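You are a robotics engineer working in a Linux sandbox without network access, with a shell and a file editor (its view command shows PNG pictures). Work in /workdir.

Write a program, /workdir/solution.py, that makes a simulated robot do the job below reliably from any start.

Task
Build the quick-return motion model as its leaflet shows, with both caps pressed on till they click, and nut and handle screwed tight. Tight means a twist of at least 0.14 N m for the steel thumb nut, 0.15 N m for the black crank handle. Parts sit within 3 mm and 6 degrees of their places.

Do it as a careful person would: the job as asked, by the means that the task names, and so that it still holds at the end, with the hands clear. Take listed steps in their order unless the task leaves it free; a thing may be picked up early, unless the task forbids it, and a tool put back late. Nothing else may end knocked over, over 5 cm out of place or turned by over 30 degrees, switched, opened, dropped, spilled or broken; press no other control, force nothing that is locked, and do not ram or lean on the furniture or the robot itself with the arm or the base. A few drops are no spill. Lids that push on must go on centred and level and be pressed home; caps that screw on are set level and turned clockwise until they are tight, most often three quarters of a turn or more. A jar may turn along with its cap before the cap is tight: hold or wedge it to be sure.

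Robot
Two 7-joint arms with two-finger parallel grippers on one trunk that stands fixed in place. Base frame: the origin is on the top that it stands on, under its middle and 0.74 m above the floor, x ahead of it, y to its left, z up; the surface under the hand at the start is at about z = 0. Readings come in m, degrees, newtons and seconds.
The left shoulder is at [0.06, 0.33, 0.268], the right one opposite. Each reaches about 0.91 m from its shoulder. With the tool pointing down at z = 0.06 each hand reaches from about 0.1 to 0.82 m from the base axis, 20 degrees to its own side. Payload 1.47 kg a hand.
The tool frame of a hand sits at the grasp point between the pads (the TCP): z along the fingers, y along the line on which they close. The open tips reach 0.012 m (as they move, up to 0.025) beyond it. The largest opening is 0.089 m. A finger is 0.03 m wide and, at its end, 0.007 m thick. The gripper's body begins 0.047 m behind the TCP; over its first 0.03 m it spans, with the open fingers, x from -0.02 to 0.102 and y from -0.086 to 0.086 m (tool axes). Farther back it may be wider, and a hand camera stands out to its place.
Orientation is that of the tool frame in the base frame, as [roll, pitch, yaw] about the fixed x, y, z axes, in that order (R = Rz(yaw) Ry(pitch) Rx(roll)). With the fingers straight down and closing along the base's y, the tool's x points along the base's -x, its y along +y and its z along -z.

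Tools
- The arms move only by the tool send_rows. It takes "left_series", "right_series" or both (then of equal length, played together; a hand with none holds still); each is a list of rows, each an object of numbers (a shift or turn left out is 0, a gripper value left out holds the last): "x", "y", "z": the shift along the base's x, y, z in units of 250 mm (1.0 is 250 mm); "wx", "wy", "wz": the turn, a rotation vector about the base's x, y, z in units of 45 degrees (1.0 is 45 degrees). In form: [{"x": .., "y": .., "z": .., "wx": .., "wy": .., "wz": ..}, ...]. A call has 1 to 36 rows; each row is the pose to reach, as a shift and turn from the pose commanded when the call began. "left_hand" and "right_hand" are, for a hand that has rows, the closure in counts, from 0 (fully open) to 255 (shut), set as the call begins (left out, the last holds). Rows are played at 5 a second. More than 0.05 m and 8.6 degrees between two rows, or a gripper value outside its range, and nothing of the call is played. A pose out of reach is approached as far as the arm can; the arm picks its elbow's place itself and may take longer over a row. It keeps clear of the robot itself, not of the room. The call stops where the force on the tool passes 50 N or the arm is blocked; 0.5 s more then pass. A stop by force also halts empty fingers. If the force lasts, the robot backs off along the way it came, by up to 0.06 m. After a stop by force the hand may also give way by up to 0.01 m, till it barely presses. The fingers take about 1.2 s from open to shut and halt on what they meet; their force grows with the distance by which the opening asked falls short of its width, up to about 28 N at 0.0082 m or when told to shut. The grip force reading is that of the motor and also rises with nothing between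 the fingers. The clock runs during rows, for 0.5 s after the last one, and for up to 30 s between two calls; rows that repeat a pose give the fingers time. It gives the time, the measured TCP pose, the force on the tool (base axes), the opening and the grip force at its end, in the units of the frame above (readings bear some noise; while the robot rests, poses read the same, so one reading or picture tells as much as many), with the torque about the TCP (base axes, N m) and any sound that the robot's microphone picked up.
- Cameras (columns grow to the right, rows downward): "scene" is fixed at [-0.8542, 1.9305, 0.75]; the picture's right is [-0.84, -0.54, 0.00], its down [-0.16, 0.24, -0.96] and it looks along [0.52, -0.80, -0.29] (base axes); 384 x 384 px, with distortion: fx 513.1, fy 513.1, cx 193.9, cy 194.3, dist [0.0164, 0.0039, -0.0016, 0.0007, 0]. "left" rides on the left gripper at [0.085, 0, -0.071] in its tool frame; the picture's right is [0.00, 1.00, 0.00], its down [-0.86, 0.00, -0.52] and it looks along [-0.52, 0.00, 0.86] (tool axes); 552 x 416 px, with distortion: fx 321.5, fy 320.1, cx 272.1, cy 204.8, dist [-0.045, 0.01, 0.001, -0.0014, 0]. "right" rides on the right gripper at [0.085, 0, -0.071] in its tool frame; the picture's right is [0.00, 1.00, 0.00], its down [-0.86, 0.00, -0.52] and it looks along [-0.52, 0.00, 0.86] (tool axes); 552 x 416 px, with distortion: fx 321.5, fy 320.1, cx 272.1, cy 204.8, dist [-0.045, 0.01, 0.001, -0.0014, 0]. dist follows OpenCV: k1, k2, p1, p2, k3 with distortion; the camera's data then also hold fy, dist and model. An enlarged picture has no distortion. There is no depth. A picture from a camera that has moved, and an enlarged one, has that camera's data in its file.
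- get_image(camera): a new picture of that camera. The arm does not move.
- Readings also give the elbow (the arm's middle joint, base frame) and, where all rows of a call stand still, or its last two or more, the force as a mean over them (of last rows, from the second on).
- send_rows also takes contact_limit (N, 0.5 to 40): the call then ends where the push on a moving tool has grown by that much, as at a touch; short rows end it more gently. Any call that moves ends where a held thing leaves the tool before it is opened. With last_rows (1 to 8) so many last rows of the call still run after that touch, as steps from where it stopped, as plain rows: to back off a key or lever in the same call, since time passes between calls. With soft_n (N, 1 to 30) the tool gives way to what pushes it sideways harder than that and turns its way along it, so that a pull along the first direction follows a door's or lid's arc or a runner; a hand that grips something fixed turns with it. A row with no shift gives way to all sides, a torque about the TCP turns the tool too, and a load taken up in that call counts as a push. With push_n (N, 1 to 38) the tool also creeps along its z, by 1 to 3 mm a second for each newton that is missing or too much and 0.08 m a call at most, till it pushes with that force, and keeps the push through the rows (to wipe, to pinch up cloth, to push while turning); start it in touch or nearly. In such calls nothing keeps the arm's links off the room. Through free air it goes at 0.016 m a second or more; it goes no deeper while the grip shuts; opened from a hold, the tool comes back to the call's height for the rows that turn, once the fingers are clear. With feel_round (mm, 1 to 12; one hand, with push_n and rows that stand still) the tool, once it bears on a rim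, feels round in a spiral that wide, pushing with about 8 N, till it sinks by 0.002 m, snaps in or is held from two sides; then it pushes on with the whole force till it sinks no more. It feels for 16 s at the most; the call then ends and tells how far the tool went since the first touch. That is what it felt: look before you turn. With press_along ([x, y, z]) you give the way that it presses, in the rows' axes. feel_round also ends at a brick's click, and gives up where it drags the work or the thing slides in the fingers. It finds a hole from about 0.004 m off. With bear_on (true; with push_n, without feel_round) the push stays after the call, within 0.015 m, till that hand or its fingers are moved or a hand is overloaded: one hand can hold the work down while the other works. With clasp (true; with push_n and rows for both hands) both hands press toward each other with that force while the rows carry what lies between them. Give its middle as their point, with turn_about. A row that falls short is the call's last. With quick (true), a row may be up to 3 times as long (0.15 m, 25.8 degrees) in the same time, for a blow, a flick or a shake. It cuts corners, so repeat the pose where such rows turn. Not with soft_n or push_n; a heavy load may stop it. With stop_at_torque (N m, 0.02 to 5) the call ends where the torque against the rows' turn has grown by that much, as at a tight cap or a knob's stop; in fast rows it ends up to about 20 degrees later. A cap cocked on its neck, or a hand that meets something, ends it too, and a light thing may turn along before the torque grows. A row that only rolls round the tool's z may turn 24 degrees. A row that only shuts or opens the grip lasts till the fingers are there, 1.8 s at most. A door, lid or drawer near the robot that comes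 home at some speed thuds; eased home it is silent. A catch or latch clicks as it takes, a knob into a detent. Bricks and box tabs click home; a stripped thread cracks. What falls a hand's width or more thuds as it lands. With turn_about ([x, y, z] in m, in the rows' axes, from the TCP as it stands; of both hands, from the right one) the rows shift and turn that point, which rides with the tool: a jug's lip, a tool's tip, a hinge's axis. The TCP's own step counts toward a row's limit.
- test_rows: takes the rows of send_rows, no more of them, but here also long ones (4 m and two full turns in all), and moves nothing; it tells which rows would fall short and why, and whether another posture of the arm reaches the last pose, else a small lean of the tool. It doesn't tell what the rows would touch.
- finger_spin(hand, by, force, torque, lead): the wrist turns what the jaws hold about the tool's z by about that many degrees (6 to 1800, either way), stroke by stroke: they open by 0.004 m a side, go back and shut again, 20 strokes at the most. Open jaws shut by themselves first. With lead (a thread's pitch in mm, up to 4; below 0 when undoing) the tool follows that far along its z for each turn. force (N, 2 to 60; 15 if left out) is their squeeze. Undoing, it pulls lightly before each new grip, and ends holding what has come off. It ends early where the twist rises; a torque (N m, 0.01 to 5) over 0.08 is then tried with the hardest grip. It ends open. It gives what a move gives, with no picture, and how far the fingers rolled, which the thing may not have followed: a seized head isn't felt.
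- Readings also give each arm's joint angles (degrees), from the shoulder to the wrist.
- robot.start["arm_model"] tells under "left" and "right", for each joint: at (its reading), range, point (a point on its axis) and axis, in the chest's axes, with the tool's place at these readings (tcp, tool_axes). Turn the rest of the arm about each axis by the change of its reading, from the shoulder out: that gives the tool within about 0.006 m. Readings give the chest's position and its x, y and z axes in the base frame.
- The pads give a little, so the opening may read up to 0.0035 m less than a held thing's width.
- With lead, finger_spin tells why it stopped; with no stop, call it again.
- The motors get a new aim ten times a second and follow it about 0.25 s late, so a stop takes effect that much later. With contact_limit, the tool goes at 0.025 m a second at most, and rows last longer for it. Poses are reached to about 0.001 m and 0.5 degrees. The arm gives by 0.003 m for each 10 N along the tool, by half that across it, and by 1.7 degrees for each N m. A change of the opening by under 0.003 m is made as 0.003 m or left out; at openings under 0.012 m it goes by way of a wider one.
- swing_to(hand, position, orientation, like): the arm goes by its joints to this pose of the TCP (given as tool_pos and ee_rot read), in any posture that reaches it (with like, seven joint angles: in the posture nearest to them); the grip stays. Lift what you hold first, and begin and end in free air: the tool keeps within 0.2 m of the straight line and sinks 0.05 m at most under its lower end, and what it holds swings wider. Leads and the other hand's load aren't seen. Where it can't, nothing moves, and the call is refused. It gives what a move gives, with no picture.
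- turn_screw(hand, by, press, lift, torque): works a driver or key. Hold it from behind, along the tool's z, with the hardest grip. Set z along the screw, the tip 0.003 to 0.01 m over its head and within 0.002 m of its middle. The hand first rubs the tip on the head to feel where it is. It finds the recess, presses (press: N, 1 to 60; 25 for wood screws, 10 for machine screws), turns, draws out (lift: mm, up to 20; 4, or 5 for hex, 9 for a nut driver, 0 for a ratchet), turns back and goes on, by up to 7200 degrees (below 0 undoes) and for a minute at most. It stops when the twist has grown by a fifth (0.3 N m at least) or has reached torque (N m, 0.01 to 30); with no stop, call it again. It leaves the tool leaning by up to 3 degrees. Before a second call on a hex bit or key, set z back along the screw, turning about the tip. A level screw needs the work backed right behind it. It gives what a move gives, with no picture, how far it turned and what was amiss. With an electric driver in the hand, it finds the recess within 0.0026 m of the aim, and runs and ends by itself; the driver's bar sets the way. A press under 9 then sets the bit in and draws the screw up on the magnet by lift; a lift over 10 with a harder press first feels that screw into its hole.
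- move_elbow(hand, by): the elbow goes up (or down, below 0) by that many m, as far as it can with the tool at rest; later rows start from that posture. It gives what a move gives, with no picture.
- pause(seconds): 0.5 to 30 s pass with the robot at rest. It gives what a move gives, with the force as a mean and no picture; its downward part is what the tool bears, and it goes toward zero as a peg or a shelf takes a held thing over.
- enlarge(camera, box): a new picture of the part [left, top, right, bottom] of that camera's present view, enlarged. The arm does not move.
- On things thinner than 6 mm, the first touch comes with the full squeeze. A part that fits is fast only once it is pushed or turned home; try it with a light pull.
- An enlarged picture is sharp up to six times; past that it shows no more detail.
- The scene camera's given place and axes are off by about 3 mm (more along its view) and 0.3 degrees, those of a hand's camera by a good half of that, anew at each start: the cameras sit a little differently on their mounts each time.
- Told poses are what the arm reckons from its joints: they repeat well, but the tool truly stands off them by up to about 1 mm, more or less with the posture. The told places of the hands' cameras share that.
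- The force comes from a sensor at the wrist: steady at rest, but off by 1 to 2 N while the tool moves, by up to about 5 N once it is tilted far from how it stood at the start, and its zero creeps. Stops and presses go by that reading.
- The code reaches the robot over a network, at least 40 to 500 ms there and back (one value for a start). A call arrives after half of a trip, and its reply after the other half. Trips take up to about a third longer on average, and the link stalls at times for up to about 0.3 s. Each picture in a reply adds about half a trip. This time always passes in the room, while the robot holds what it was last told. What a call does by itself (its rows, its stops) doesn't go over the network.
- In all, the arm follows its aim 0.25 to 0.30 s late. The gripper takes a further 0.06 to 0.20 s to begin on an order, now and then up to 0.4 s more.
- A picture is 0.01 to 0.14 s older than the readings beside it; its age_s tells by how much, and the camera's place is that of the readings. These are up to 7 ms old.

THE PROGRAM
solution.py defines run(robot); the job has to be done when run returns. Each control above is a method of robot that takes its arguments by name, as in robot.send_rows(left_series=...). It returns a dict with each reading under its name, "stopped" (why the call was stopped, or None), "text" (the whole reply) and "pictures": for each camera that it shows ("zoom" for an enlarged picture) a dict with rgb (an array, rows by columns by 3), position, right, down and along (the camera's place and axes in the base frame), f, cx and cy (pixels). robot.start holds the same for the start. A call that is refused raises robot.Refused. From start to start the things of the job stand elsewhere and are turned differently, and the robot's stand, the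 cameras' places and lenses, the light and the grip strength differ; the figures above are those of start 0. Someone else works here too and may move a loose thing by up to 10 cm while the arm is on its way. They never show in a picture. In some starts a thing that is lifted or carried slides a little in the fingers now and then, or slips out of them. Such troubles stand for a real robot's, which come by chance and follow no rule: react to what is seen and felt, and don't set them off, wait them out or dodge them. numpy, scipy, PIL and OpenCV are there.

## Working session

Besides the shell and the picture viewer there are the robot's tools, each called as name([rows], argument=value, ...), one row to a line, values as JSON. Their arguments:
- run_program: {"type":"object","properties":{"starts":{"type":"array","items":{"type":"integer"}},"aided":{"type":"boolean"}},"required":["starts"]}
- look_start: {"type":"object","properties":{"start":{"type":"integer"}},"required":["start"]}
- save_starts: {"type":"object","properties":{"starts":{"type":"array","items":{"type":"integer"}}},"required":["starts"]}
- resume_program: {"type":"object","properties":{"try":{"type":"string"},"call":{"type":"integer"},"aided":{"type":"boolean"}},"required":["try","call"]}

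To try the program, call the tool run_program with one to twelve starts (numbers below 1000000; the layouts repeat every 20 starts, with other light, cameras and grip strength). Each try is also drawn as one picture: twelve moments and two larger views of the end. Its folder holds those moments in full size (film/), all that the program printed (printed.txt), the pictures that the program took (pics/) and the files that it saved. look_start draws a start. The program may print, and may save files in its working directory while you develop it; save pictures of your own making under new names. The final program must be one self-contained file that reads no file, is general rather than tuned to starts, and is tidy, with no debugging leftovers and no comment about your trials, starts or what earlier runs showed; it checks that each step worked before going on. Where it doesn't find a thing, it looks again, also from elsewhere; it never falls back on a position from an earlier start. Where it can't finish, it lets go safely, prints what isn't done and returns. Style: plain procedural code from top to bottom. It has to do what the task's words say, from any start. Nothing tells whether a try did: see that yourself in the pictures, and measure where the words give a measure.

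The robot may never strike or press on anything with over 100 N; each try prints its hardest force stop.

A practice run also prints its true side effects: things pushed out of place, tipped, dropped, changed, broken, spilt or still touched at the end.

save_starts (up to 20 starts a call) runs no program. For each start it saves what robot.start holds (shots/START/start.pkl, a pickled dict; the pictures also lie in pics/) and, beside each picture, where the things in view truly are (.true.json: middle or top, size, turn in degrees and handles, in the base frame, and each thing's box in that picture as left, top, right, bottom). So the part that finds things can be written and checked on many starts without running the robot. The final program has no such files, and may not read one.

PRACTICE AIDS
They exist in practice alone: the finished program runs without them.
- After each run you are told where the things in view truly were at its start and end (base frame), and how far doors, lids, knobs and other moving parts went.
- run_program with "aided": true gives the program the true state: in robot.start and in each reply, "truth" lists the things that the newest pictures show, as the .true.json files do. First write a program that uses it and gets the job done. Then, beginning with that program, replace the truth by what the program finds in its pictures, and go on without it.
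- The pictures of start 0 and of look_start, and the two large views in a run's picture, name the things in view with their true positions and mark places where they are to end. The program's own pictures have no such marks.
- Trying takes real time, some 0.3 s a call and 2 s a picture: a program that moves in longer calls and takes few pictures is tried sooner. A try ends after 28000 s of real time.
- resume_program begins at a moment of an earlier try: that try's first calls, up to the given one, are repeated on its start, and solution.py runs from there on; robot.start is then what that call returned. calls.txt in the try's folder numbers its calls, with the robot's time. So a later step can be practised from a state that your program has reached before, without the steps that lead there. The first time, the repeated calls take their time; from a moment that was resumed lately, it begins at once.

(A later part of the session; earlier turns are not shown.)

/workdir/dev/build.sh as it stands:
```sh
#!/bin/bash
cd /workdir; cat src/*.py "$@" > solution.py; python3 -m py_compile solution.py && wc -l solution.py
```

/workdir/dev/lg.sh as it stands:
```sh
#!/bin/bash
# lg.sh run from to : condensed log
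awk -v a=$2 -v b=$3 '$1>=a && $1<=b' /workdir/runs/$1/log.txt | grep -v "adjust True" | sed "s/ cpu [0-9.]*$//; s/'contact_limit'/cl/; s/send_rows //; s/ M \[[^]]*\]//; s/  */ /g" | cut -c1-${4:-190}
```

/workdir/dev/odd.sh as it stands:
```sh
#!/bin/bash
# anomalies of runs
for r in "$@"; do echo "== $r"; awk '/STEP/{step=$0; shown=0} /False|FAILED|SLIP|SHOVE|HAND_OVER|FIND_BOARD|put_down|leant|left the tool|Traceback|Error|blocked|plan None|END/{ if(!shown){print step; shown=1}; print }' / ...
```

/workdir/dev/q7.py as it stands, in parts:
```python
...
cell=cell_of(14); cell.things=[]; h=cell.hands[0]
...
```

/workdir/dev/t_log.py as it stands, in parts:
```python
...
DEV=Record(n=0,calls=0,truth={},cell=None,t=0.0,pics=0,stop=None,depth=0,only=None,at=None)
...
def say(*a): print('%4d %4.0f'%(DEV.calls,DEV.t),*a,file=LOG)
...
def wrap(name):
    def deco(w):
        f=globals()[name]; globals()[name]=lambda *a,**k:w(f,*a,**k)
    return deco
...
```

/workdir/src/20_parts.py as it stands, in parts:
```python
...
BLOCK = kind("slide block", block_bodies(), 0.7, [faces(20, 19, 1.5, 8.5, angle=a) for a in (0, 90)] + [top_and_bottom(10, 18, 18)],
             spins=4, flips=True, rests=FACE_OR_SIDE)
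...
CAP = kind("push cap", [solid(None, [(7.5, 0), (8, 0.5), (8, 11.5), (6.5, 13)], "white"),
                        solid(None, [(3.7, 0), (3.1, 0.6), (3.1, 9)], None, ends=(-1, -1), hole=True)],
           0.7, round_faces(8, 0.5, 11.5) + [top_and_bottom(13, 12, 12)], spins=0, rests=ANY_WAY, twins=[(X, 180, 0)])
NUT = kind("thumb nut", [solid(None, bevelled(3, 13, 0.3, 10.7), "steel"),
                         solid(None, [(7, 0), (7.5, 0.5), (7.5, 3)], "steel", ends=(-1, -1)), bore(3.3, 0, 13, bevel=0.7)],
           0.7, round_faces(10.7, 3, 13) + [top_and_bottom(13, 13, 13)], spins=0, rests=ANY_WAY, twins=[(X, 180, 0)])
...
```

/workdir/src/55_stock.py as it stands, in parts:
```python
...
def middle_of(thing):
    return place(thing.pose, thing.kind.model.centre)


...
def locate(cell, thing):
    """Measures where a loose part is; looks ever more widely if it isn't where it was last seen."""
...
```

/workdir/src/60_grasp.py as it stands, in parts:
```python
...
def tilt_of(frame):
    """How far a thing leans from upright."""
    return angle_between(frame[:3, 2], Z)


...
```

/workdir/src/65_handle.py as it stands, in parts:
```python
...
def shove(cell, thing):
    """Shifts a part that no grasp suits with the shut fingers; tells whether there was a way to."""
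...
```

```bash
cd /workdir; ls runs/038_start76/c*.pkl | head -3; cat > dev/conf.py <<'E'
import glob as _g
DEV.resume=sorted(_g.glob('/workdir/runs/038_start76/c0*.pkl'))[0]
@wrap('strokes_for')
def _(f,*a): return [s for s in f(*a) if not s.run_up]
@wrap('fit_part')
def _(f,cell,kind,number):
    cell.shoved=[]
    for k in (BLOCK,CAP,NUT):
        th=[t for t in cell.things if t.kind is k][0]
        locate(cell,th); a=middle_of(th); shove(cell,th); say('expected',middle_of(th)-a); locate(cell,th); say('found',middle_of(th)-a,tilt_of(th.pose))
    return False
E
dev/build.sh dev/t_log.py
```

```text
runs/038_start76/c0068.pkl
runs/038_start76/c0099.pkl
runs/038_start76/c0131.pkl
2676 solution.py
```

resume_program(try="038_start76", call=68, aided=true)

```text
start 76: the program ran to its end; ended at 176 s after 55 calls; force stops 0; side effects: none; picture: runs/039_start76/film.png
truly, at the start (base frame, m): motion board middle [0.285, -0.088, 0.028], turned -85.0 degrees; blue crank wheel middle [0.264, 0.163, 0.027], turned -90.0 degrees; orange timing pin middle [0.189, 0.112, 0.018], turned 175.0 degrees; yellow slotted arm middle [0.434, 0.255, 0.02], turned 27.0 degrees; brass slide block middle [0.499, 0.165, 0.013], turned -62.0 degrees; guide rail middle [0.284, -0.305, 0.015], turned -90.0 degrees; guide rail middle [0.504, -0.461, 0.015], turned -51.0 degrees; green ram middle [0.368, -0.422, 0.03], turned 141.0 degrees; black link middle [0.271, -0.483, 0.021], turned 0.0 degrees; curved red arrow middle [0.507, -0.366, 0.014], turned 29.0 degrees; double red arrow middle [0.355, -0.541, 0.013], turned 177.0 degrees; white push cap middle [0.479, 0.112, 0.015], turned -47.0 degrees; white push cap middle [0.404, 0.197, 0.015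], turned 94.0 degrees; steel thumb nut middle [0.245, 0.259, 0.015], turned 36.0 degrees; black crank handle middle [0.441, 0.366, 0.015], turned 137.0 degrees; motion model leaflet middle [0.626, -0.09, 0.133], turned -90.0 degrees
truly, at the end (base frame, m): motion board middle [0.285, -0.088, 0.028], turned -85.0 degrees; blue crank wheel middle [0.264, 0.163, 0.027], turned -90.0 degrees; orange timing pin middle [0.189, 0.112, 0.018], turned 175.0 degrees; yellow slotted arm middle [0.434, 0.255, 0.02], turned 27.0 degrees; brass slide block middle [0.477, 0.159, 0.013], turned -62.0 degrees; guide rail middle [0.284, -0.305, 0.015], turned -90.0 degrees; guide rail middle [0.504, -0.461, 0.015], turned -51.0 degrees; green ram middle [0.368, -0.422, 0.03], turned 141.0 degrees; black link middle [0.271, -0.483, 0.021], turned 0.0 degrees; curved red arrow middle [0.507, -0.366, 0.014], turned 29.0 degrees; double red arrow middle [0.355, -0.541, 0.013], turned 177.0 degrees; white push cap middle [0.479, 0.112, 0.015], turned -47.0 degrees; white push cap middle [0.397, 0.172, 0.015], turned 94.0 degrees; steel thumb nut middle [0.27, 0.252, 0.015], turned 36.0 degrees; black crank handle middle [0.441, 0.366, 0.015], turned 138.0 degrees; parts board middle [0.356, -0.405, 0.009], turned -90.0 degrees
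Not fitted: crank wheel, timing pin, slotted arm, slide block, guide rail, guide rail, ram, link, push cap, push cap, crank handle, thumb nut, double arrow, curved arrow
```

```bash
cd /workdir; cut -c1-200 runs/039_start76/log.txt | head -60; : > dev/conf.py; dev/build.sh dev/t_log.py
```

```text
  72   76  inspect slide block True [498.7 165.1  12.9] s0.57 err [-0.3  0.1 -0.1] tilt 0/0 cpu 1.3
  76   85   advance left -0.2 F [-0.1 -0.3  0.3] off [-0.05, -0.23]
  77   88    . send_rows {'push_n': 4} |  {} at [494.6 163.2  42.2] F [-1.1, 0.5, 4.4] M [0.02, 0.02, 0.02] w 0.0 rot [-180.0, -0.1, -75.0] 
  78   93    . send_rows {'push_n': 4} |  {} at [468.9 157.5  42.2] F [0.8, 0.4, 3.5] M [0.01, 0.0, 0.01] w 0.0 rot [-180.0, -0.1, -75.0] 
  81   98  SHOVE True
  81   98 expected [-25.   -6.7   0. ]
  85  101  inspect slide block True [476.9 159.5  13. ] s0.63 err [-0.1  0.5 -0. ] tilt 0/0 cpu 1.0
  85  101 found [-21.8  -5.5   0.1] 0.013417770651514132
  89  106  inspect push cap True [404.3 197.2  15.3] s0.62 err [0.3 0.2 0.3] tilt 0/0 cpu 0.9
  93  115   advance left 0.2 F [-0.2  0.   0.3] off [0.07, -0.0]
  94  118    . send_rows {'push_n': 4} |  {} at [404.1 196.   45. ] F [-0.8, 0.0, 3.7] M [0.08, 0.04, 0.01] w 0.0 rot [179.8, 0.2, -14.9] 
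  95  124    . send_rows {'push_n': 4} |  {} at [397.7 171.   45. ] F [-0.2, 2.0, 5.4] M [0.03, -0.04, 0.01] w 0.0 rot [179.9, 0.1, -14.9] 
  98  128  SHOVE True
  98  128 expected [ -6.7 -24.8   0. ]
 102  131  inspect push cap True [397.  172.1  14.6] s0.60 err [ 0.   0.1 -0.4] tilt 0/0 cpu 0.9
 102  131 found [ -7.3 -25.1  -0.7] 0.02993104033102576
 106  137  inspect thumb nut True [244.9 259.2  14.2] s0.57 err [-0.1  0.2 -0.8] tilt 0/0 cpu 2.0
 111  153   advance left 0.3 F [-0.4  0.1  0.4] off [0.09, -0.11]
 112  155    . send_rows {'push_n': 4} |  {} at [245.1 259.6  45.1] F [-1.0, -1.6, 4.3] M [-0.08, -0.05, 0.0] w 0.0 rot [-179.9, 0.1, 74.9] 
 113  161    . send_rows {'push_n': 4} |  {} at [269.4 253.8  45.3] F [-1.9, 0.0, 3.4] M [-0.02, -0.04, 0.0] w 0.0 rot [-179.8, 0.0, 74.9] 
 116  165  SHOVE True
 116  165 expected [24.5 -6.6  0. ]
 121  171  inspect thumb nut True [269.9 251.8  14.4] s0.53 err [-0.1 -0.2 -0.6] tilt 0/0 cpu 2.0
 121  171 found [25.1 -7.4  0.3] 0.010161143439240128
 123  176 END real 113 cpu 10 rss 185
2676 solution.py
```

run_program(starts=[97,98,65,83,87,88], aided=true)

```text
start 97: the program ran to its end; ended at 1284 s after 615 calls; force stops 0; side effects: none; picture: runs/040_start97/film.png
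truly, at the start (base frame, m): motion board middle [0.293, -0.136, 0.028], turned -91.0 degrees; blue crank wheel middle [0.188, 0.158, 0.027], turned -98.0 degrees; orange timing pin middle [0.378, 0.043, 0.018], turned -12.0 degrees; yellow slotted arm middle [0.307, 0.348, 0.02], turned -14.0 degrees; brass slide block middle [0.247, 0.262, 0.013], turned 48.0 degrees; guide rail middle [0.213, -0.402, 0.015], turned -61.0 degrees; guide rail middle [0.331, -0.474, 0.015], turned 126.0 degrees; green ram middle [0.377, -0.372, 0.03], turned 139.0 degrees; black link middle [0.229, -0.549, 0.021], turned -8.0 degrees; curved red arrow middle [0.462, -0.444, 0.014], turned -4.0 degrees; double red arrow middle [0.411, -0.589, 0.014], turned -6.0 degrees; white push cap middle [0.284, 0.097, 0.015], turned 119.0 degrees; white push cap middle [0.479, 0.275, 0.015], turned 19.0 degrees; steel thumb nut middle [0.428, 0.075, 0.015], turned 4.0 degrees; black crank handle middle [0.277, 0.138, 0.019], turned -170.0 degrees; motion model leaflet middle [0.628, -0.074, 0.133], turned -91.0 degrees
truly, at the end (base frame, m): motion board middle [0.292, -0.136, 0.028], turned -91.0 degrees; blue crank wheel middle [0.325, -0.107, 0.038], turned -91.0 degrees; orange timing pin middle [0.292, -0.106, 0.026], turned -102.0 degrees; yellow slotted arm middle [0.347, -0.107, 0.048], turned -78.0 degrees; brass slide block middle [0.347, -0.107, 0.042], turned 13.0 degrees; guide rail middle [0.255, -0.2, 0.023], turned -91.0 degrees; guide rail middle [0.255, -0.239, 0.023], turned 89.0 degrees; green ram middle [0.295, -0.221, 0.038], turned 89.0 degrees; black link middle [0.331, -0.214, 0.048], turned 11.0 degrees; curved red arrow middle [0.268, -0.103, 0.022], turned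 -91.0 degrees; double red arrow middle [0.254, -0.272, 0.022], turned 89.0 degrees; white push cap middle [0.367, -0.207, 0.058], turned 73.0 degrees; white push cap middle [0.295, -0.221, 0.058], turned -42.0 degrees; steel thumb nut middle [0.326, -0.007, 0.051], turned -25.0 degrees; black crank handle middle [0.347, -0.107, 0.058], turned 169.0 degrees; parts board middle [0.315, 0.218, 0.014], turned -97.0 degrees
The model is built: both caps clicked, and the nut and the handle are tight.

start 98: the program ran to its end; ended at 1165 s after 648 calls; force stops 0; side effects: none; picture: runs/040_start98/film.png
truly, at the start (base frame, m): motion board middle [0.325, -0.067, 0.028], turned 3.0 degrees; blue crank wheel middle [0.187, 0.235, 0.027], turned -95.0 degrees; orange timing pin middle [0.29, 0.148, 0.026], turned 163.0 degrees; yellow slotted arm middle [0.252, 0.342, 0.025], turned 174.0 degrees; brass slide block middle [0.363, 0.22, 0.013], turned 31.0 degrees; guide rail middle [0.239, -0.281, 0.015], turned -80.0 degrees; guide rail middle [0.525, -0.405, 0.007], turned -2.0 degrees; green ram middle [0.435, -0.441, 0.03], turned 6.0 degrees; black link middle [0.259, -0.459, 0.021], turned 10.0 degrees; curved red arrow middle [0.369, -0.245, 0.014], turned 144.0 degrees; double red arrow middle [0.356, -0.412, 0.014], turned -172.0 degrees; white push cap middle [0.256, 0.114, 0.007], turned 19.0 degrees; white push cap middle [0.289, 0.227, 0.015], turned 36.0 degrees; steel thumb nut middle [0.513, 0.241, 0.007], turned -113.0 degrees; black crank handle middle [0.432, 0.353, 0.019], turned 81.0 degrees; parts board middle [0.309, 0.269, 0.014], turned -90.0 degrees
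truly, at the end (base frame, m): motion board middle [0.325, -0.067, 0.028], turned 3.0 degrees; blue crank wheel middle [0.293, -0.036, 0.038], turned 3.0 degrees; orange timing pin middle [0.295, -0.069, 0.026], turned 128.0 degrees; yellow slotted arm middle [0.292, -0.015, 0.049], turned 15.0 degrees; brass slide block middle [0.292, -0.014, 0.042], turned 15.0 degrees; guide rail middle [0.391, -0.099, 0.023], turned -177.0 degrees; guide rail middle [0.43, -0.097, 0.023], turned -177.0 degrees; green ram middle [0.408, -0.06, 0.038], turned 3.0 degrees; black link middle [0.399, -0.023, 0.048], turned 104.0 degrees; curved red arrow middle [0.294, -0.093, 0.022], turned 3.0 degrees; double red arrow middle [0.463, -0.095, 0.022], turned 3.0 degrees; white push cap middle [0.408, -0.06, 0.058], turned -4.0 degrees; white push cap middle [0.391, 0.013, 0.058], turned 24.0 degrees; steel thumb nut middle [0.193, -0.042, 0.051], turned 171.0 degrees; black crank handle middle [0.292, -0.014, 0.058], turned 15.0 degrees; parts board middle [0.328, -0.367, 0.009], turned -80.0 degrees
The model is built: both caps clicked, and the nut and the handle are tight.

start 65: the program ran to its end; ended at 339 s after 201 calls; force stops 0; side effects: none; picture: runs/040_start65/film.png
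truly, at the start (base frame, m): motion board middle [0.271, -0.044, 0.028], turned -89.0 degrees; blue crank wheel middle [0.282, 0.282, 0.027], turned -91.0 degrees; orange timing pin middle [0.513, 0.258, 0.026], turned -29.0 degrees; yellow slotted arm middle [0.269, 0.392, 0.025], turned 13.0 degrees; brass slide block middle [0.194, 0.253, 0.011], turned -42.0 degrees; guide rail middle [0.33, -0.29, 0.015], turned 157.0 degrees; guide rail middle [0.318, -0.395, 0.015], turned -94.0 degrees; green ram middle [0.437, -0.481, 0.03], turned -71.0 degrees; curved red arrow middle [0.208, -0.269, 0.014], turned -153.0 degrees; double red arrow middle [0.491, -0.351, 0.012], turned -148.0 degrees; white push cap middle [0.541, 0.316, 0.007], turned -179.0 degrees; white push cap middle [0.287, 0.152, 0.007], turned 6.0 degrees; steel thumb nut middle [0.375, 0.277, 0.015], turned 91.0 degrees; black crank handle middle [0.467, 0.359, 0.019], turned -98.0 degrees; parts board middle [0.321, -0.36, 0.009], turned -91.0 degrees; parts board middle [0.356, 0.319, 0.014], turned -88.0 degrees
truly, at the end (base frame, m): motion board middle [0.271, -0.044, 0.028], turned -89.0 degrees; blue crank wheel middle [0.302, -0.013, 0.038], turned -90.0 degrees; orange timing pin middle [0.269, -0.014, 0.026], turned -31.0 degrees; yellow slotted arm middle [0.324, -0.013, 0.048], turned -76.0 degrees; brass slide block middle [0.144, 0.306, 0.005], turned -33.0 degrees; guide rail middle [0.33, -0.29, 0.015], turned 157.0 degrees; guide rail middle [0.318, -0.395, 0.015], turned -94.0 degrees; green ram middle [0.437, -0.481, 0.03], turned -71.0 degrees; black link middle [0.235, -0.437, 0.021], turned -1.0 degrees; curved red arrow middle [0.208, -0.269, 0.014], turned -153.0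 degrees; double red arrow middle [0.491, -0.351, 0.012], turned -148.0 degrees; white push cap middle [0.541, 0.316, 0.007], turned -179.0 degrees; white push cap middle [0.287, 0.152, 0.007], turned 6.0 degrees; steel thumb nut middle [0.375, 0.277, 0.015], turned 91.0 degrees; black crank handle middle [0.467, 0.359, 0.019], turned -98.0 degrees; parts board middle [0.356, 0.319, 0.014], turned -88.0 degrees
Not fitted: slide block, guide rail, guide rail, ram, link, push cap, push cap, crank handle, thumb nut, double arrow, curved arrow

start 83: the program ran to its end; ended at 1847 s after 1101 calls; force stops 0; side effects: none; picture: runs/040_start83/film.png
truly, at the start (base frame, m): motion board middle [0.292, 0.062, 0.028], turned 171.0 degrees; blue crank wheel middle [0.247, 0.284, 0.027], turned -176.0 degrees; orange timing pin middle [0.324, 0.248, 0.026], turned 38.0 degrees; yellow slotted arm middle [0.278, 0.448, 0.025], turned -146.0 degrees; brass slide block middle [0.343, 0.401, 0.013], turned 75.0 degrees; guide rail middle [0.282, -0.153, 0.015], turned -102.0 degrees; guide rail middle [0.424, -0.373, 0.015], turned -65.0 degrees; green ram middle [0.263, -0.273, 0.03], turned 166.0 degrees; black link middle [0.23, -0.324, 0.021], turned -12.0 degrees; curved red arrow middle [0.443, -0.238, 0.014], turned -176.0 degrees; double red arrow middle [0.26, -0.392, 0.012], turned -106.0 degrees; white push cap middle [0.438, 0.514, 0.01], turned -150.0 degrees; white push cap middle [0.409, 0.343, 0.015], turned -107.0 degrees; steel thumb nut middle [0.524, 0.307, 0.01], turned 76.0 degrees; black crank handle middle [0.528, 0.459, 0.015], turned 109.0 degrees; parts board middle [0.33, -0.266, 0.009], turned -102.0 degrees
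truly, at the end (base frame, m): motion board middle [0.292, 0.062, 0.028], turned 171.0 degrees; blue crank wheel middle [0.317, 0.026, 0.038], turned 172.0 degrees; orange timing pin middle [0.322, 0.058, 0.026], turned -22.0 degrees; yellow slotted arm middle [0.313, 0.003, 0.048], turned -176.0 degrees; brass slide block middle [0.314, 0.003, 0.042], turned 3.0 degrees; guide rail middle [0.235, 0.108, 0.023], turned -9.0 degrees; guide rail middle [0.196, 0.114, 0.023], turned -9.0 degrees; green ram middle [0.212, 0.086, 0.038], turned 171.0 degrees; black link middle [0.214, 0.049, 0.048], turned -87.0 degrees; curved red arrow middle [0.443, -0.238, 0.014], turned -176.0 degrees; double red arrow middle [0.26, -0.392, 0.012], turned -106.0 degrees; white push cap middle [0.438, 0.514, 0.01], turned -150.0 degrees; white push cap middle [0.36, -0.198, 0.015], turned -174.0 degrees; steel thumb nut middle [0.524, 0.307, 0.01], turned 76.0 degrees; black crank handle middle [0.528, 0.459, 0.015], turned 109.0 degrees; parts board middle [0.356, 0.375, 0.014], turned -90.0 degrees
Not fitted: push cap, push cap, crank handle, thumb nut, double arrow, curved arrow

start 87: the program ran to its end; ended at 1373 s after 648 calls; force stops 0; side effects: none; picture: runs/040_start87/film.png
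truly, at the start (base frame, m): motion board middle [0.322, -0.041, 0.028], turned -173.0 degrees; blue crank wheel middle [0.187, 0.228, 0.027], turned 158.0 degrees; orange timing pin middle [0.454, 0.215, 0.026], turned -177.0 degrees; yellow slotted arm middle [0.24, 0.428, 0.02], turned -1.0 degrees; brass slide block middle [0.403, 0.172, 0.013], turned -77.0 degrees; guide rail middle [0.355, -0.493, 0.013], turned 111.0 degrees; guide rail middle [0.284, -0.303, 0.015], turned -90.0 degrees; green ram middle [0.185, -0.361, 0.027], turned 89.0 degrees; black link middle [0.271, -0.433, 0.021], turned 0.0 degrees; curved red arrow middle [0.413, -0.355, 0.014], turned -128.0 degrees; double red arrow middle [0.519, -0.454, 0.013], turned -12.0 degrees; white push cap middle [0.461, 0.395, 0.015], turned 174.0 degrees; white push cap middle [0.303, 0.27, 0.015], turned -31.0 degrees; steel thumb nut middle [0.399, 0.333, 0.015], turned -64.0 degrees; black crank handle middle [0.474, 0.346, 0.019], turned -71.0 degrees; motion model leaflet middle [0.622, 0.019, 0.133], turned -93.0 degrees
truly, at the end (base frame, m): motion board middle [0.321, -0.042, 0.028], turned -172.0 degrees; blue crank wheel middle [0.355, -0.07, 0.038], turned -173.0 degrees; orange timing pin middle [0.35, -0.037, 0.026], turned 107.0 degrees; yellow slotted arm middle [0.358, -0.092, 0.049], turned -160.0 degrees; brass slide block middle [0.357, -0.092, 0.042], turned -160.0 degrees; guide rail middle [0.213, -0.02, 0.023], turned -173.0 degrees; guide rail middle [0.252, -0.015, 0.023], turned 8.0 degrees; green ram middle [0.238, -0.056, 0.038], turned -173.0 degrees; black link middle [0.25, -0.091, 0.048], turned 108.0 degrees; curved red arrow middle [0.35, -0.013, 0.022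], turned -172.0 degrees; double red arrow middle [0.182, -0.024, 0.022], turned -172.0 degrees; white push cap middle [0.238, -0.056, 0.058], turned 92.0 degrees; white push cap middle [0.261, -0.127, 0.058], turned -41.0 degrees; steel thumb nut middle [0.454, -0.057, 0.051], turned -116.0 degrees; black crank handle middle [0.357, -0.092, 0.058], turned -127.0 degrees; parts board middle [0.356, -0.355, 0.009], turned -90.0 degrees
The model is built: both caps clicked, and the nut and the handle are tight.

start 88: the program ran to its end; ended at 1453 s after 775 calls; force stops 0; side effects: none; picture: runs/040_start88/film.png
truly, at the start (base frame, m): motion board middle [0.254, -0.036, 0.028], turned -178.0 degrees; blue crank wheel middle [0.291, 0.273, 0.027], turned 97.0 degrees; orange timing pin middle [0.278, 0.196, 0.026], turned 25.0 degrees; yellow slotted arm middle [0.356, 0.363, 0.03], turned 0.0 degrees; brass slide block middle [0.459, 0.415, 0.009], turned -155.0 degrees; guide rail middle [0.268, -0.254, 0.015], turned -91.0 degrees; guide rail middle [0.187, -0.341, 0.015], turned -33.0 degrees; green ram middle [0.472, -0.475, 0.03], turned 32.0 degrees; black link middle [0.251, -0.432, 0.021], turned -1.0 degrees; curved red arrow middle [0.438, -0.272, 0.014], turned -133.0 degrees; double red arrow middle [0.362, -0.399, 0.014], turned -91.0 degrees; white push cap middle [0.505, 0.334, 0.015], turned -172.0 degrees; white push cap middle [0.167, 0.206, 0.007], turned -71.0 degrees; steel thumb nut middle [0.236, 0.162, 0.015], turned -43.0 degrees; black crank handle middle [0.453, 0.278, 0.019], turned -33.0 degrees; parts board middle [0.356, 0.275, 0.014], turned -90.0 degrees
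truly, at the end (base frame, m): motion board middle [0.254, -0.035, 0.028], turned -178.0 degrees; blue crank wheel middle [0.285, -0.066, 0.038], turned -179.0 degrees; orange timing pin middle [0.284, -0.033, 0.026], turned -11.0 degrees; yellow slotted arm middle [0.286, -0.088, 0.049], turned -165.0 degrees; brass slide block middle [0.285, -0.089, 0.042], turned -165.0 degrees; guide rail middle [0.189, -0.002, 0.023], turned -178.0 degrees; guide rail middle [0.149, -0.003, 0.023], turned -178.0 degrees; green ram middle [0.171, -0.042, 0.038], turned -178.0 degrees; black link middle [0.179, -0.078, 0.048], turned 103.0 degrees; curved red arrow middle [0.286, -0.01, 0.022], turned -177.0 degrees; double red arrow middle [0.117, -0.005, 0.022], turned -178.0 degrees; white push cap middle [0.187, -0.114, 0.058], turned 175.0 degrees; white push cap middle [0.171, -0.042, 0.058], turned -55.0 degrees; steel thumb nut middle [0.385, -0.063, 0.051], turned 105.0 degrees; black crank handle middle [0.285, -0.088, 0.058], turned -88.0 degrees; parts board middle [0.338, -0.356, 0.009], turned -91.0 degrees
The model is built: both caps clicked, and the nut and the handle are tight.
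```

```bash
cd /workdir; dev/lg.sh 040_start65 150 210 220; N=70 W=200 dev/odd.sh 040_start83
```

```text
 150 236 . {cl: 5} | row 28 (left hand): TOUCH {} at [338. -71.3 67.2] F [0.8, -0.2, 0.5] w 19.9 rot [-179.8, 0.2, -76.2] 
 150 236 advance left 3.1 F [ 0.8 -0.2 0.5] off [0.07, -0.6]
 150 236 slide_on True short 0 height 1.1 goal z 66.1 err [-0.2 -0. -1.3] tilt 0/1
 157 242 REFUSED swing_to it found no way there; nothing moved
 162 248 true_pose e0.62 d [-0.1 0.1 0.4] [ 0.2 -0.1 0. ] err [-0.3 0. 0.1] tilt 0/0 arm [0]
 162 248 seated True e0.62 d [-0. 0.1 0. ] truth vs seat err [-0.2 -0. -0.3] tilt 0/0
 162 248 STEP slide block 0
 166 257 inspect slide block True [194.3 252.7 11.2] s0.58 err [ 0.3 -0.3 0.2] tilt 32/33
 166 257 plan right cost 5.72 open +7 pitch 30 lean 22 yaw -30 at [0. 8.5 8.2]
 169 267 grip False w 88.8/20.0
 174 277 inspect slide block False [194.3 252.7 11.2] s0.00 err [ 50.3 -53.3 6.2] tilt 32/0
 181 284 REFUSED swing_to it found no way there; nothing moved
 182 294 REFUSED swing_to it found no way there; nothing moved
 187 305 inspect slide block True [144.2 305.3 5.8] s0.58 err [ 0.2 -0.7 0.8] tilt 0/0
 187 305 plan left cost 5.44 open +7 pitch 30 lean 30 yaw -33 at [0. 3.8 8.4]
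 187 305 REFUSED swing_to it found no way there; nothing moved
 188 311 REFUSED swing_to it found no way there; nothing moved
 188 311 TRAVEL FAILED left [155.2 302.5 218.7] -> [170.6 288.3 70.2] lean 30 yaw -33
 188 311 grip False w 88.4/20.0
 194 323 inspect slide block True [143.8 305.4 5.4] s0.55 err [-0.2 -0.6 0.4] tilt 0/0
 194 323 plan None
 194 323 plan None
 194 323 SHOVE False
 194 323 FAILED slide block
 196 339 END real 410 cpu 89 rss 431
== 040_start83
 133 206 STEP slotted arm 0
 146 221 grip False w 88.7/20.0
 339 493 STEP link 0
 373 556 SET_IN False
 373 556 slide_on False short 0 height 10.6 goal z 67.1 err [ 0. 0. -9.5] tilt 0/5
 397 592 SET_IN False
 397 592 slide_on False short 0 height 10.5 goal z 67.1 err [-0.3 -0.3 -9.5] tilt 0/4
 419 626 SET_IN False
 419 626 slide_on False short 0 height 17.4 goal z 67.4 err [ -0.2 -1.3 -17.3] tilt 0/4
 441 661 SET_IN False
 441 661 slide_on False short 0 height 17.0 goal z 67.5 err [ -0.3 -2.9 -16.1] tilt 0/4
 465 698 SET_IN False
 465 698 slide_on False short 0 height 10.4 goal z 67.4 err [ -0.1 -1.2 -10.3] tilt 0/4
 487 732 SET_IN False
 487 732 slide_on False short 0 height 16.9 goal z 67.4 err [ -0.2 -3.6 -16.2] tilt 0/4
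 509 766 SET_IN False
 509 766 slide_on False short 0 height 16.9 goal z 67.4 err [ -1.2 -3.6 -16.2] tilt 0/4
 532 801 SET_IN False
 532 801 slide_on False short 0 height 17.3 goal z 67.1 err [ -0.3 -4.7 -16.5] tilt 0/4
 555 836 SET_IN False
 555 836 slide_on False short 0 height 16.6 goal z 67.3 err [ -0.4 -3.7 -16.3] tilt 0/4
 578 870 SET_IN False
 578 870 slide_on False short 0 height 16.9 goal z 67.5 err [ -1.1 -4.9 -16.1] tilt 0/4
 604 909 SET_IN False
 604 909 slide_on False short 0 height 11.0 goal z 67.9 err [ -0.5 -0.4 -10.8] tilt 0/4
 622 936 seat False board e0.22 d[0. 0. 0.] d arm e0.08 d[0. 0. 0.] ram e0.18 d[0. 0. 0.]
 640 960 FIND_BOARD_AGAIN True
 651 989 steady False left height -2.0 [-0.9 0.8 13.8]
   (x5)
 732 1134 STEP push cap 0
 758 1185 steady False right height -1.3 [-1.1 -2.6 35.3]
   (x23)
1091 1823 FAILED push cap
1099 1842 put_down True [ 360.1 -198.2 88.3] lean 0
1101 1847 END real 3368 cpu 160 rss 475
```

```bash
cd /workdir; dev/lg.sh 040_start83 339 400 230; echo ...; dev/lg.sh 040_start83 600 775 230
```

```text
 339 493 true_pose e0.64 d [ 0.3 -0.5 -0.3] [0. 0.1 0.1] err [-0.8 0.2 -1.1] tilt 0/0 arm [0]
 339 493 seated True e0.28 d [ 0.3 -0.5 -0. ] truth vs seat err [-1.1 0.7 -0.8] tilt 0/0
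 339 493 STEP link 0
 344 501 inspect link True [ 230.5 -324.3 21.6] s0.52 err [ 0.5 -0.3 0.6] tilt 0/0
 344 501 plan right cost 1.67 open +18 pitch 15 lean 15 yaw -12 at [ 1.6 -0. -2.8]
 350 516 advance left -0.3 F [ 0.3 0.2 -0.1] off [0.04, -0.38]
 351 517 grip True w 18.0/18.0
 354 522 load e0.74 d [-0.03, -0.07, 0.17] [-0.1 -0.2 -0.1] err [ 0.6 -0.4 0.4] tilt 0/0
 356 525 seat True board e0.67 d[-0. -1.2 0.4]
 360 535 advance left 1.4 F [-1.3 2. 6.4] off [0.15, 0.17]
 361 537 . {'push_n': 8} | {} at [391.2 7.8 68.9] F [0.1, 0.6, 7.1] w 0.0 rot [-179.9, 0.1, 138.1] 
 362 539 . {'push_n': 15} | {} at [391.2 7.6 68.9] F [-1.1, 2.1, 16.2] w 0.0 rot [179.8, -0.1, 138.1] 
 362 539 steady True left height -0.6 [-1.1 2.1 16.2]
 367 545 seat True board e0.59 d[-0.2 0.9 -0.2] d arm e0.65 d[ 0.4 0.8 -0.4] ram e0.53 d[ 0.3 1.3 -0.8]
 369 548 load e0.64 d [0.03, 0.04, -0.02] [ 0. 0. -0.] err [-0.3 -0.8 0.2] tilt 0/0
 371 552 advance left -0.1 F [-0.1 0.1 -0.2] off [-0.3, -0.24]
 373 556 . {cl: 6} | row 6 (right hand): TOUCH {} at [209.7 33.2 77.7] F [0.1, 0.0, -0.2] w 18.0 rot [-179.9, 10.1, -89.3] 
 373 556 advance left 2.3 F [ 0.1 0. -0.2] off [-0.34, -0.37]
 373 556 SET_IN False
 373 556 slide_on False short 0 height 10.6 goal z 67.1 err [ 0. 0. -9.5] tilt 0/5
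 375 558 load e0.63 d [0.0, -0.0, 0.01] [0. 0. 0.1] err [ 0.2 -0.2 -0.5] tilt 5/5
 380 565 seat True board e0.71 d[-0.2 -0.4 -0. ]
 384 574 advance left 1.9 F [0.1 0.6 3.1] off [0.12, -0.33]
 385 577 . {'push_n': 8} | {} at [391.5 7. 69.1] F [0.3, 1.2, 9.4] w 0.0 rot [179.9, 0.0, 137.6] 
 386 579 . {'push_n': 15} | {} at [391.5 7. 69.1] F [1.1, -0.6, 13.8] w 0.0 rot [-180.0, 0.0, 137.6] 
 386 579 steady True left height -0.2 [ 1.1 -0.6 13.8]
 391 582 seat True board e0.53 d[ 0. -0.1 0.1] d arm e0.72 d[-0.1 -0.4 0.1] ram e0.53 d[ 0.1 0.6 -0.3]
 393 585 load e0.70 d [-0.01, -0.02, 0.02] [-0. -0. -0.1] err [-0.7 0.3 0.4] tilt 0/0
 395 589 advance left 0.1 F [-0.1 0.2 0. ] off [-0.33, -0.2]
 397 592 advance left 2.1 F [-0.9 -1.5 4.4] off [0.08, 0.27]
 397 592 SET_IN False
 397 592 slide_on False short 0 height 10.5 goal z 67.1 err [-0.3 -0.3 -9.5] tilt 0/4
 399 595 load e0.74 d [-0.02, -0.02, 0.03] [-0. 0. 0.] err [-0.4 -0.3 0.1] tilt 5/4
...
 602 906 advance left -0.3 F [ 0.2 -0.1 -0.3] off [-0.01, -0.52]
 604 909 . {cl: 6} | row 6 (right hand): TOUCH {} at [210.5 33.9 78.9] F [0.1, 0.3, 1.1] w 18.0 rot [-179.8, 10.4, -89.2] 
 604 909 advance left 2.7 F [0.1 0.3 1.1] off [0.06, -0.27]
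 604 909 SET_IN False
 604 909 slide_on False short 0 height 11.0 goal z 67.9 err [ -0.5 -0.4 -10.8] tilt 0/4
 606 912 load e0.73 d [0.0, -0.01, 0.0] [ 0. 0. -0.] err [ 0.1 -0.6 0.2] tilt 4/4
 611 918 seat True board e0.47 d[-0.5 -0. 0.7]
 615 928 advance left -0.7 F [ 0.2 -0.3 1. ] off [-0.26, -0.12]
 616 930 . {'push_n': 8} | {} at [389.2 7.3 69.2] F [-1.1, 0.6, 8.7] w 0.0 rot [-179.7, 0.0, 137.4] 
 617 932 . {'push_n': 15} | {} at [389.1 7.2 69.2] F [-0.7, 0.1, 15.3] w 0.0 rot [180.0, 0.1, 137.4] 
 617 932 steady True left height -1.8 [-0.7 0.1 15.3]
 622 936 seat False board e0.22 d[0. 0. 0.] d arm e0.08 d[0. 0. 0.] ram e0.18 d[0. 0. 0.]
 640 960 FIND_BOARD_AGAIN True
 645 975 seat True board e0.67 d[ 0.9 -0.3 -0.2]
 649 985 advance left 0.4 F [-0.4 0.1 1.3] off [-0.09, -0.27]
 650 987 . {'push_n': 8} | {} at [390.1 8.2 69.1] F [-0.8, 0.1, 7.7] w 0.0 rot [179.9, 0.1, 136.7] 
 651 989 . {'push_n': 15} | {} at [390.2 8.2 69.1] F [-0.9, 0.8, 13.8] w 0.0 rot [-179.9, 0.1, 136.7] 
 651 989 steady False left height -2.0 [-0.9 0.8 13.8]
 656 995 seat True board e0.66 d[-0. -0.5 -0.1]
 660 1005 advance left 0.8 F [ 0. -0.1 1.7] off [0.21, -0.05]
 661 1007 . {'push_n': 8} | {} at [390. 8. 69.1] F [0.5, 0.3, 7.6] w 0.0 rot [-180.0, 0.1, 136.8] 
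 662 1009 . {'push_n': 15} | {} at [390. 8.1 69.1] F [0.2, -0.8, 15.3] w 0.0 rot [-179.9, 0.2, 136.8] 
 662 1009 steady False left height -1.9 [ 0.2 -0.8 15.3]
 667 1015 seat True board e0.67 d[-0.1 0.1 -0.1]
 671 1024 advance left 0.4 F [-0.4 -0.2 0.8] off [0.05, -0.0]
 672 1027 . {'push_n': 8} | {} at [389.9 8.2 69.1] F [0.1, -0.1, 6.9] w 0.0 rot [180.0, 0.0, 137.0] 
 673 1029 . {'push_n': 15} | {} at [389.9 8.3 69.1] F [0.5, -1.1, 14.0] w 0.0 rot [-179.9, 0.2, 137.0] 
 673 1029 steady False left height -1.8 [ 0.5 -1.1 14. ]
 678 1035 seat True board e0.67 d[-0.1 -0.3 -0. ]
 682 1044 advance left 0.9 F [-0.3 0.3 1.5] off [0.21, -0.24]
 683 1046 . {'push_n': 8} | {} at [389.9 7.4 69.2] F [0.3, 1.6, 7.6] w 0.0 rot [179.9, 0.0, 137.0] 
 684 1049 . {'push_n': 15} | {} at [389.9 7.5 69.2] F [-1.3, 1.5, 15.3] w 0.0 rot [-180.0, 0.1, 137.0] 
 684 1049 steady False left height -1.6 [-1.3 1.5 15.3]
 689 1055 seat True board e0.69 d[0.4 0.1 0. ]
 693 1064 advance left 0.5 F [-0.4 0. 1.3] off [-0.09, -0.31]
 694 1066 . {'push_n': 8} | {} at [390. 7.9 69.1] F [0.0, 1.2, 9.1] w 0.0 rot [-179.9, 0.4, 136.9] 
 695 1068 . {'push_n': 15} | {} at [390.1 7.7 69. ] F [-0.8, 1.6, 14.6] w 0.0 rot [180.0, 0.0, 136.9] 
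 695 1068 steady False left height -1.9 [-0.8 1.6 14.6]
 700 1074 seat True board e0.66 d[-0.3 0.2 -0.4]
 704 1084 advance left -0.8 F [0. 0. 2.1] off [0.17, -0.04]
 705 1086 . {'push_n': 8} | {} at [389.6 7.9 69.2] F [0.9, -0.4, 6.7] w 0.0 rot [179.8, 0.1, 136.9] 
 706 1088 . {'push_n': 15} | {} at [389.6 8. 69.2] F [-0.5, 1.3, 14.5] w 0.0 rot [-179.9, 0.0, 136.8] 
 706 1088 steady True left height -1.2 [-0.5 1.3 14.5]
 712 1096 seat True board e0.56 d[0.6 0.4 0.1] d arm e0.03 d[1.3 3.5 0.8] ram e0.19 d[ 0.2 -2.4 2.4]
 714 1104 load e0.75 d [-0.04, -0.02, 0.08] [-0. -0. -0.] err [-0.4 -0.1 0.1] tilt 0/0
 716 1109 advance left -0.3 F [ 0.2 -0.6 -0.4] off [0.02, 0.09]
 718 1112 advance left -0.3 F [ 0.1 -0.3 -0.6] off [0.15, 0.28]
 720 1115 advance left 0.4 F [ 0.1 -0.5 -0.7] off [0.26, 0.19]
 720 1115 slide_on True short 4 height -1.6 goal z 67.1 err [-0.1 -0.3 -2.5] tilt 0/0
 732 1134 true_pose e0.52 d [ 0.2 0.1 -1.3] [ 1.9 -0.5 -0.1] err [ 0. -0.2 0.2] tilt 2/2 arm [1]
 732 1134 seated True e0.40 d [-0.6 0.2 -0. ] truth vs seat err [-0.1 -0.3 1.5] tilt 0/2
 732 1134 STEP push cap 0
 736 1140 inspect push cap True [408.3 343.6 14.3] s0.61 err [-0.7 0.6 -0.7] tilt 0/0
 736 1140 plan left cost 0.65 open +18 pitch 0 lean 0 yaw 9 at [0. 0. 1.5]
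 742 1151 advance left 0.1 F [-0.2 0.3 1.8] off [0.24, 0.4]
 743 1153 grip True w 15.7/16.0
 746 1157 load e0.63 d [0.04, 0.02, -0.02] [ 0.1 0.3 -0. ] err [-0.3 0. -0.4] tilt 0/0
 748 1162 seat True board e0.65 d[-0.5 -0.7 0.1]
 752 1171 advance left -0.5 F [ 0.4 -0.2 -0.6] off [-0.46, 0.06]
 753 1174 . {'push_n': 8} | {} at [388.7 9.6 69.2] F [1.1, 0.5, 5.8] w 0.0 rot [179.8, -0.3, 44.5] 
 754 1176 . {'push_n': 15} | {} at [388.8 9.6 69.2] F [-1.4, 0.3, 14.5] w 0.0 rot [-180.0, -0.1, 44.5] 
 755 1178 . {'push_n': 22} | {} at [388.8 9.6 69.2] F [-0.7, -0.8, 20.7] w 0.0 rot [-180.0, 0.0, 44.5] 
 756 1180 . {'push_n': 27} | {} at [388.8 9.6 69.2] F [-1.2, -0.4, 27.0] w 0.0 rot [-179.9, -0.1, 44.5] 
 757 1182 . {'push_n': 31} | {} at [388.8 9.7 69.2] F [-1.3, -1.1, 31.7] w 0.0 rot [179.9, -0.1, 44.5] 
 758 1185 . {'push_n': 34} | {} at [388.8 9.7 69.2] F [-1.1, -2.6, 35.3] w 0.0 rot [179.8, -0.1, 44.5] 
 758 1185 steady False right height -1.3 [-1.1 -2.6 35.3]
 763 1192 seat True board e0.67 d[0.2 0.2 0.3]
 767 1202 advance left -0.0 F [ 0.2 -0.4 -0.5] off [0.04, -0.2]
 768 1204 . {'push_n': 8} | {} at [388.3 8.8 69.3] F [1.0, -0.4, 5.7] w 0.0 rot [-179.9, -0.4, 44.4] 
 769 1206 . {'push_n': 15} | {} at [388.4 8.9 69.3] F [0.1, -0.3, 13.8] w 0.0 rot [-179.9, -0.2, 44.4] 
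 770 1208 . {'push_n': 22} | {} at [388.3 9. 69.3] F [-0.9, -0.8, 21.8] w 0.0 rot [179.9, -0.2, 44.4] 
 771 1210 . {'push_n': 27} | {} at [388.4 9. 69.3] F [-1.0, -1.1, 26.8] w 0.0 rot [-180.0, -0.2, 44.4] 
 772 1213 . {'push_n': 31} | {} at [388.3 9. 69.3] F [0.2, -1.0, 30.7] w 0.0 rot [179.8, -0.1, 44.4] 
 773 1215 . {'push_n': 34} | {} at [388.3 9.1 69.3] F [-0.6, -1.3, 34.3] w 0.0 rot [179.7, -0.1, 44.4] 
 773 1215 steady False right height -1.5 [-0.6 -1.3 34.3]
```

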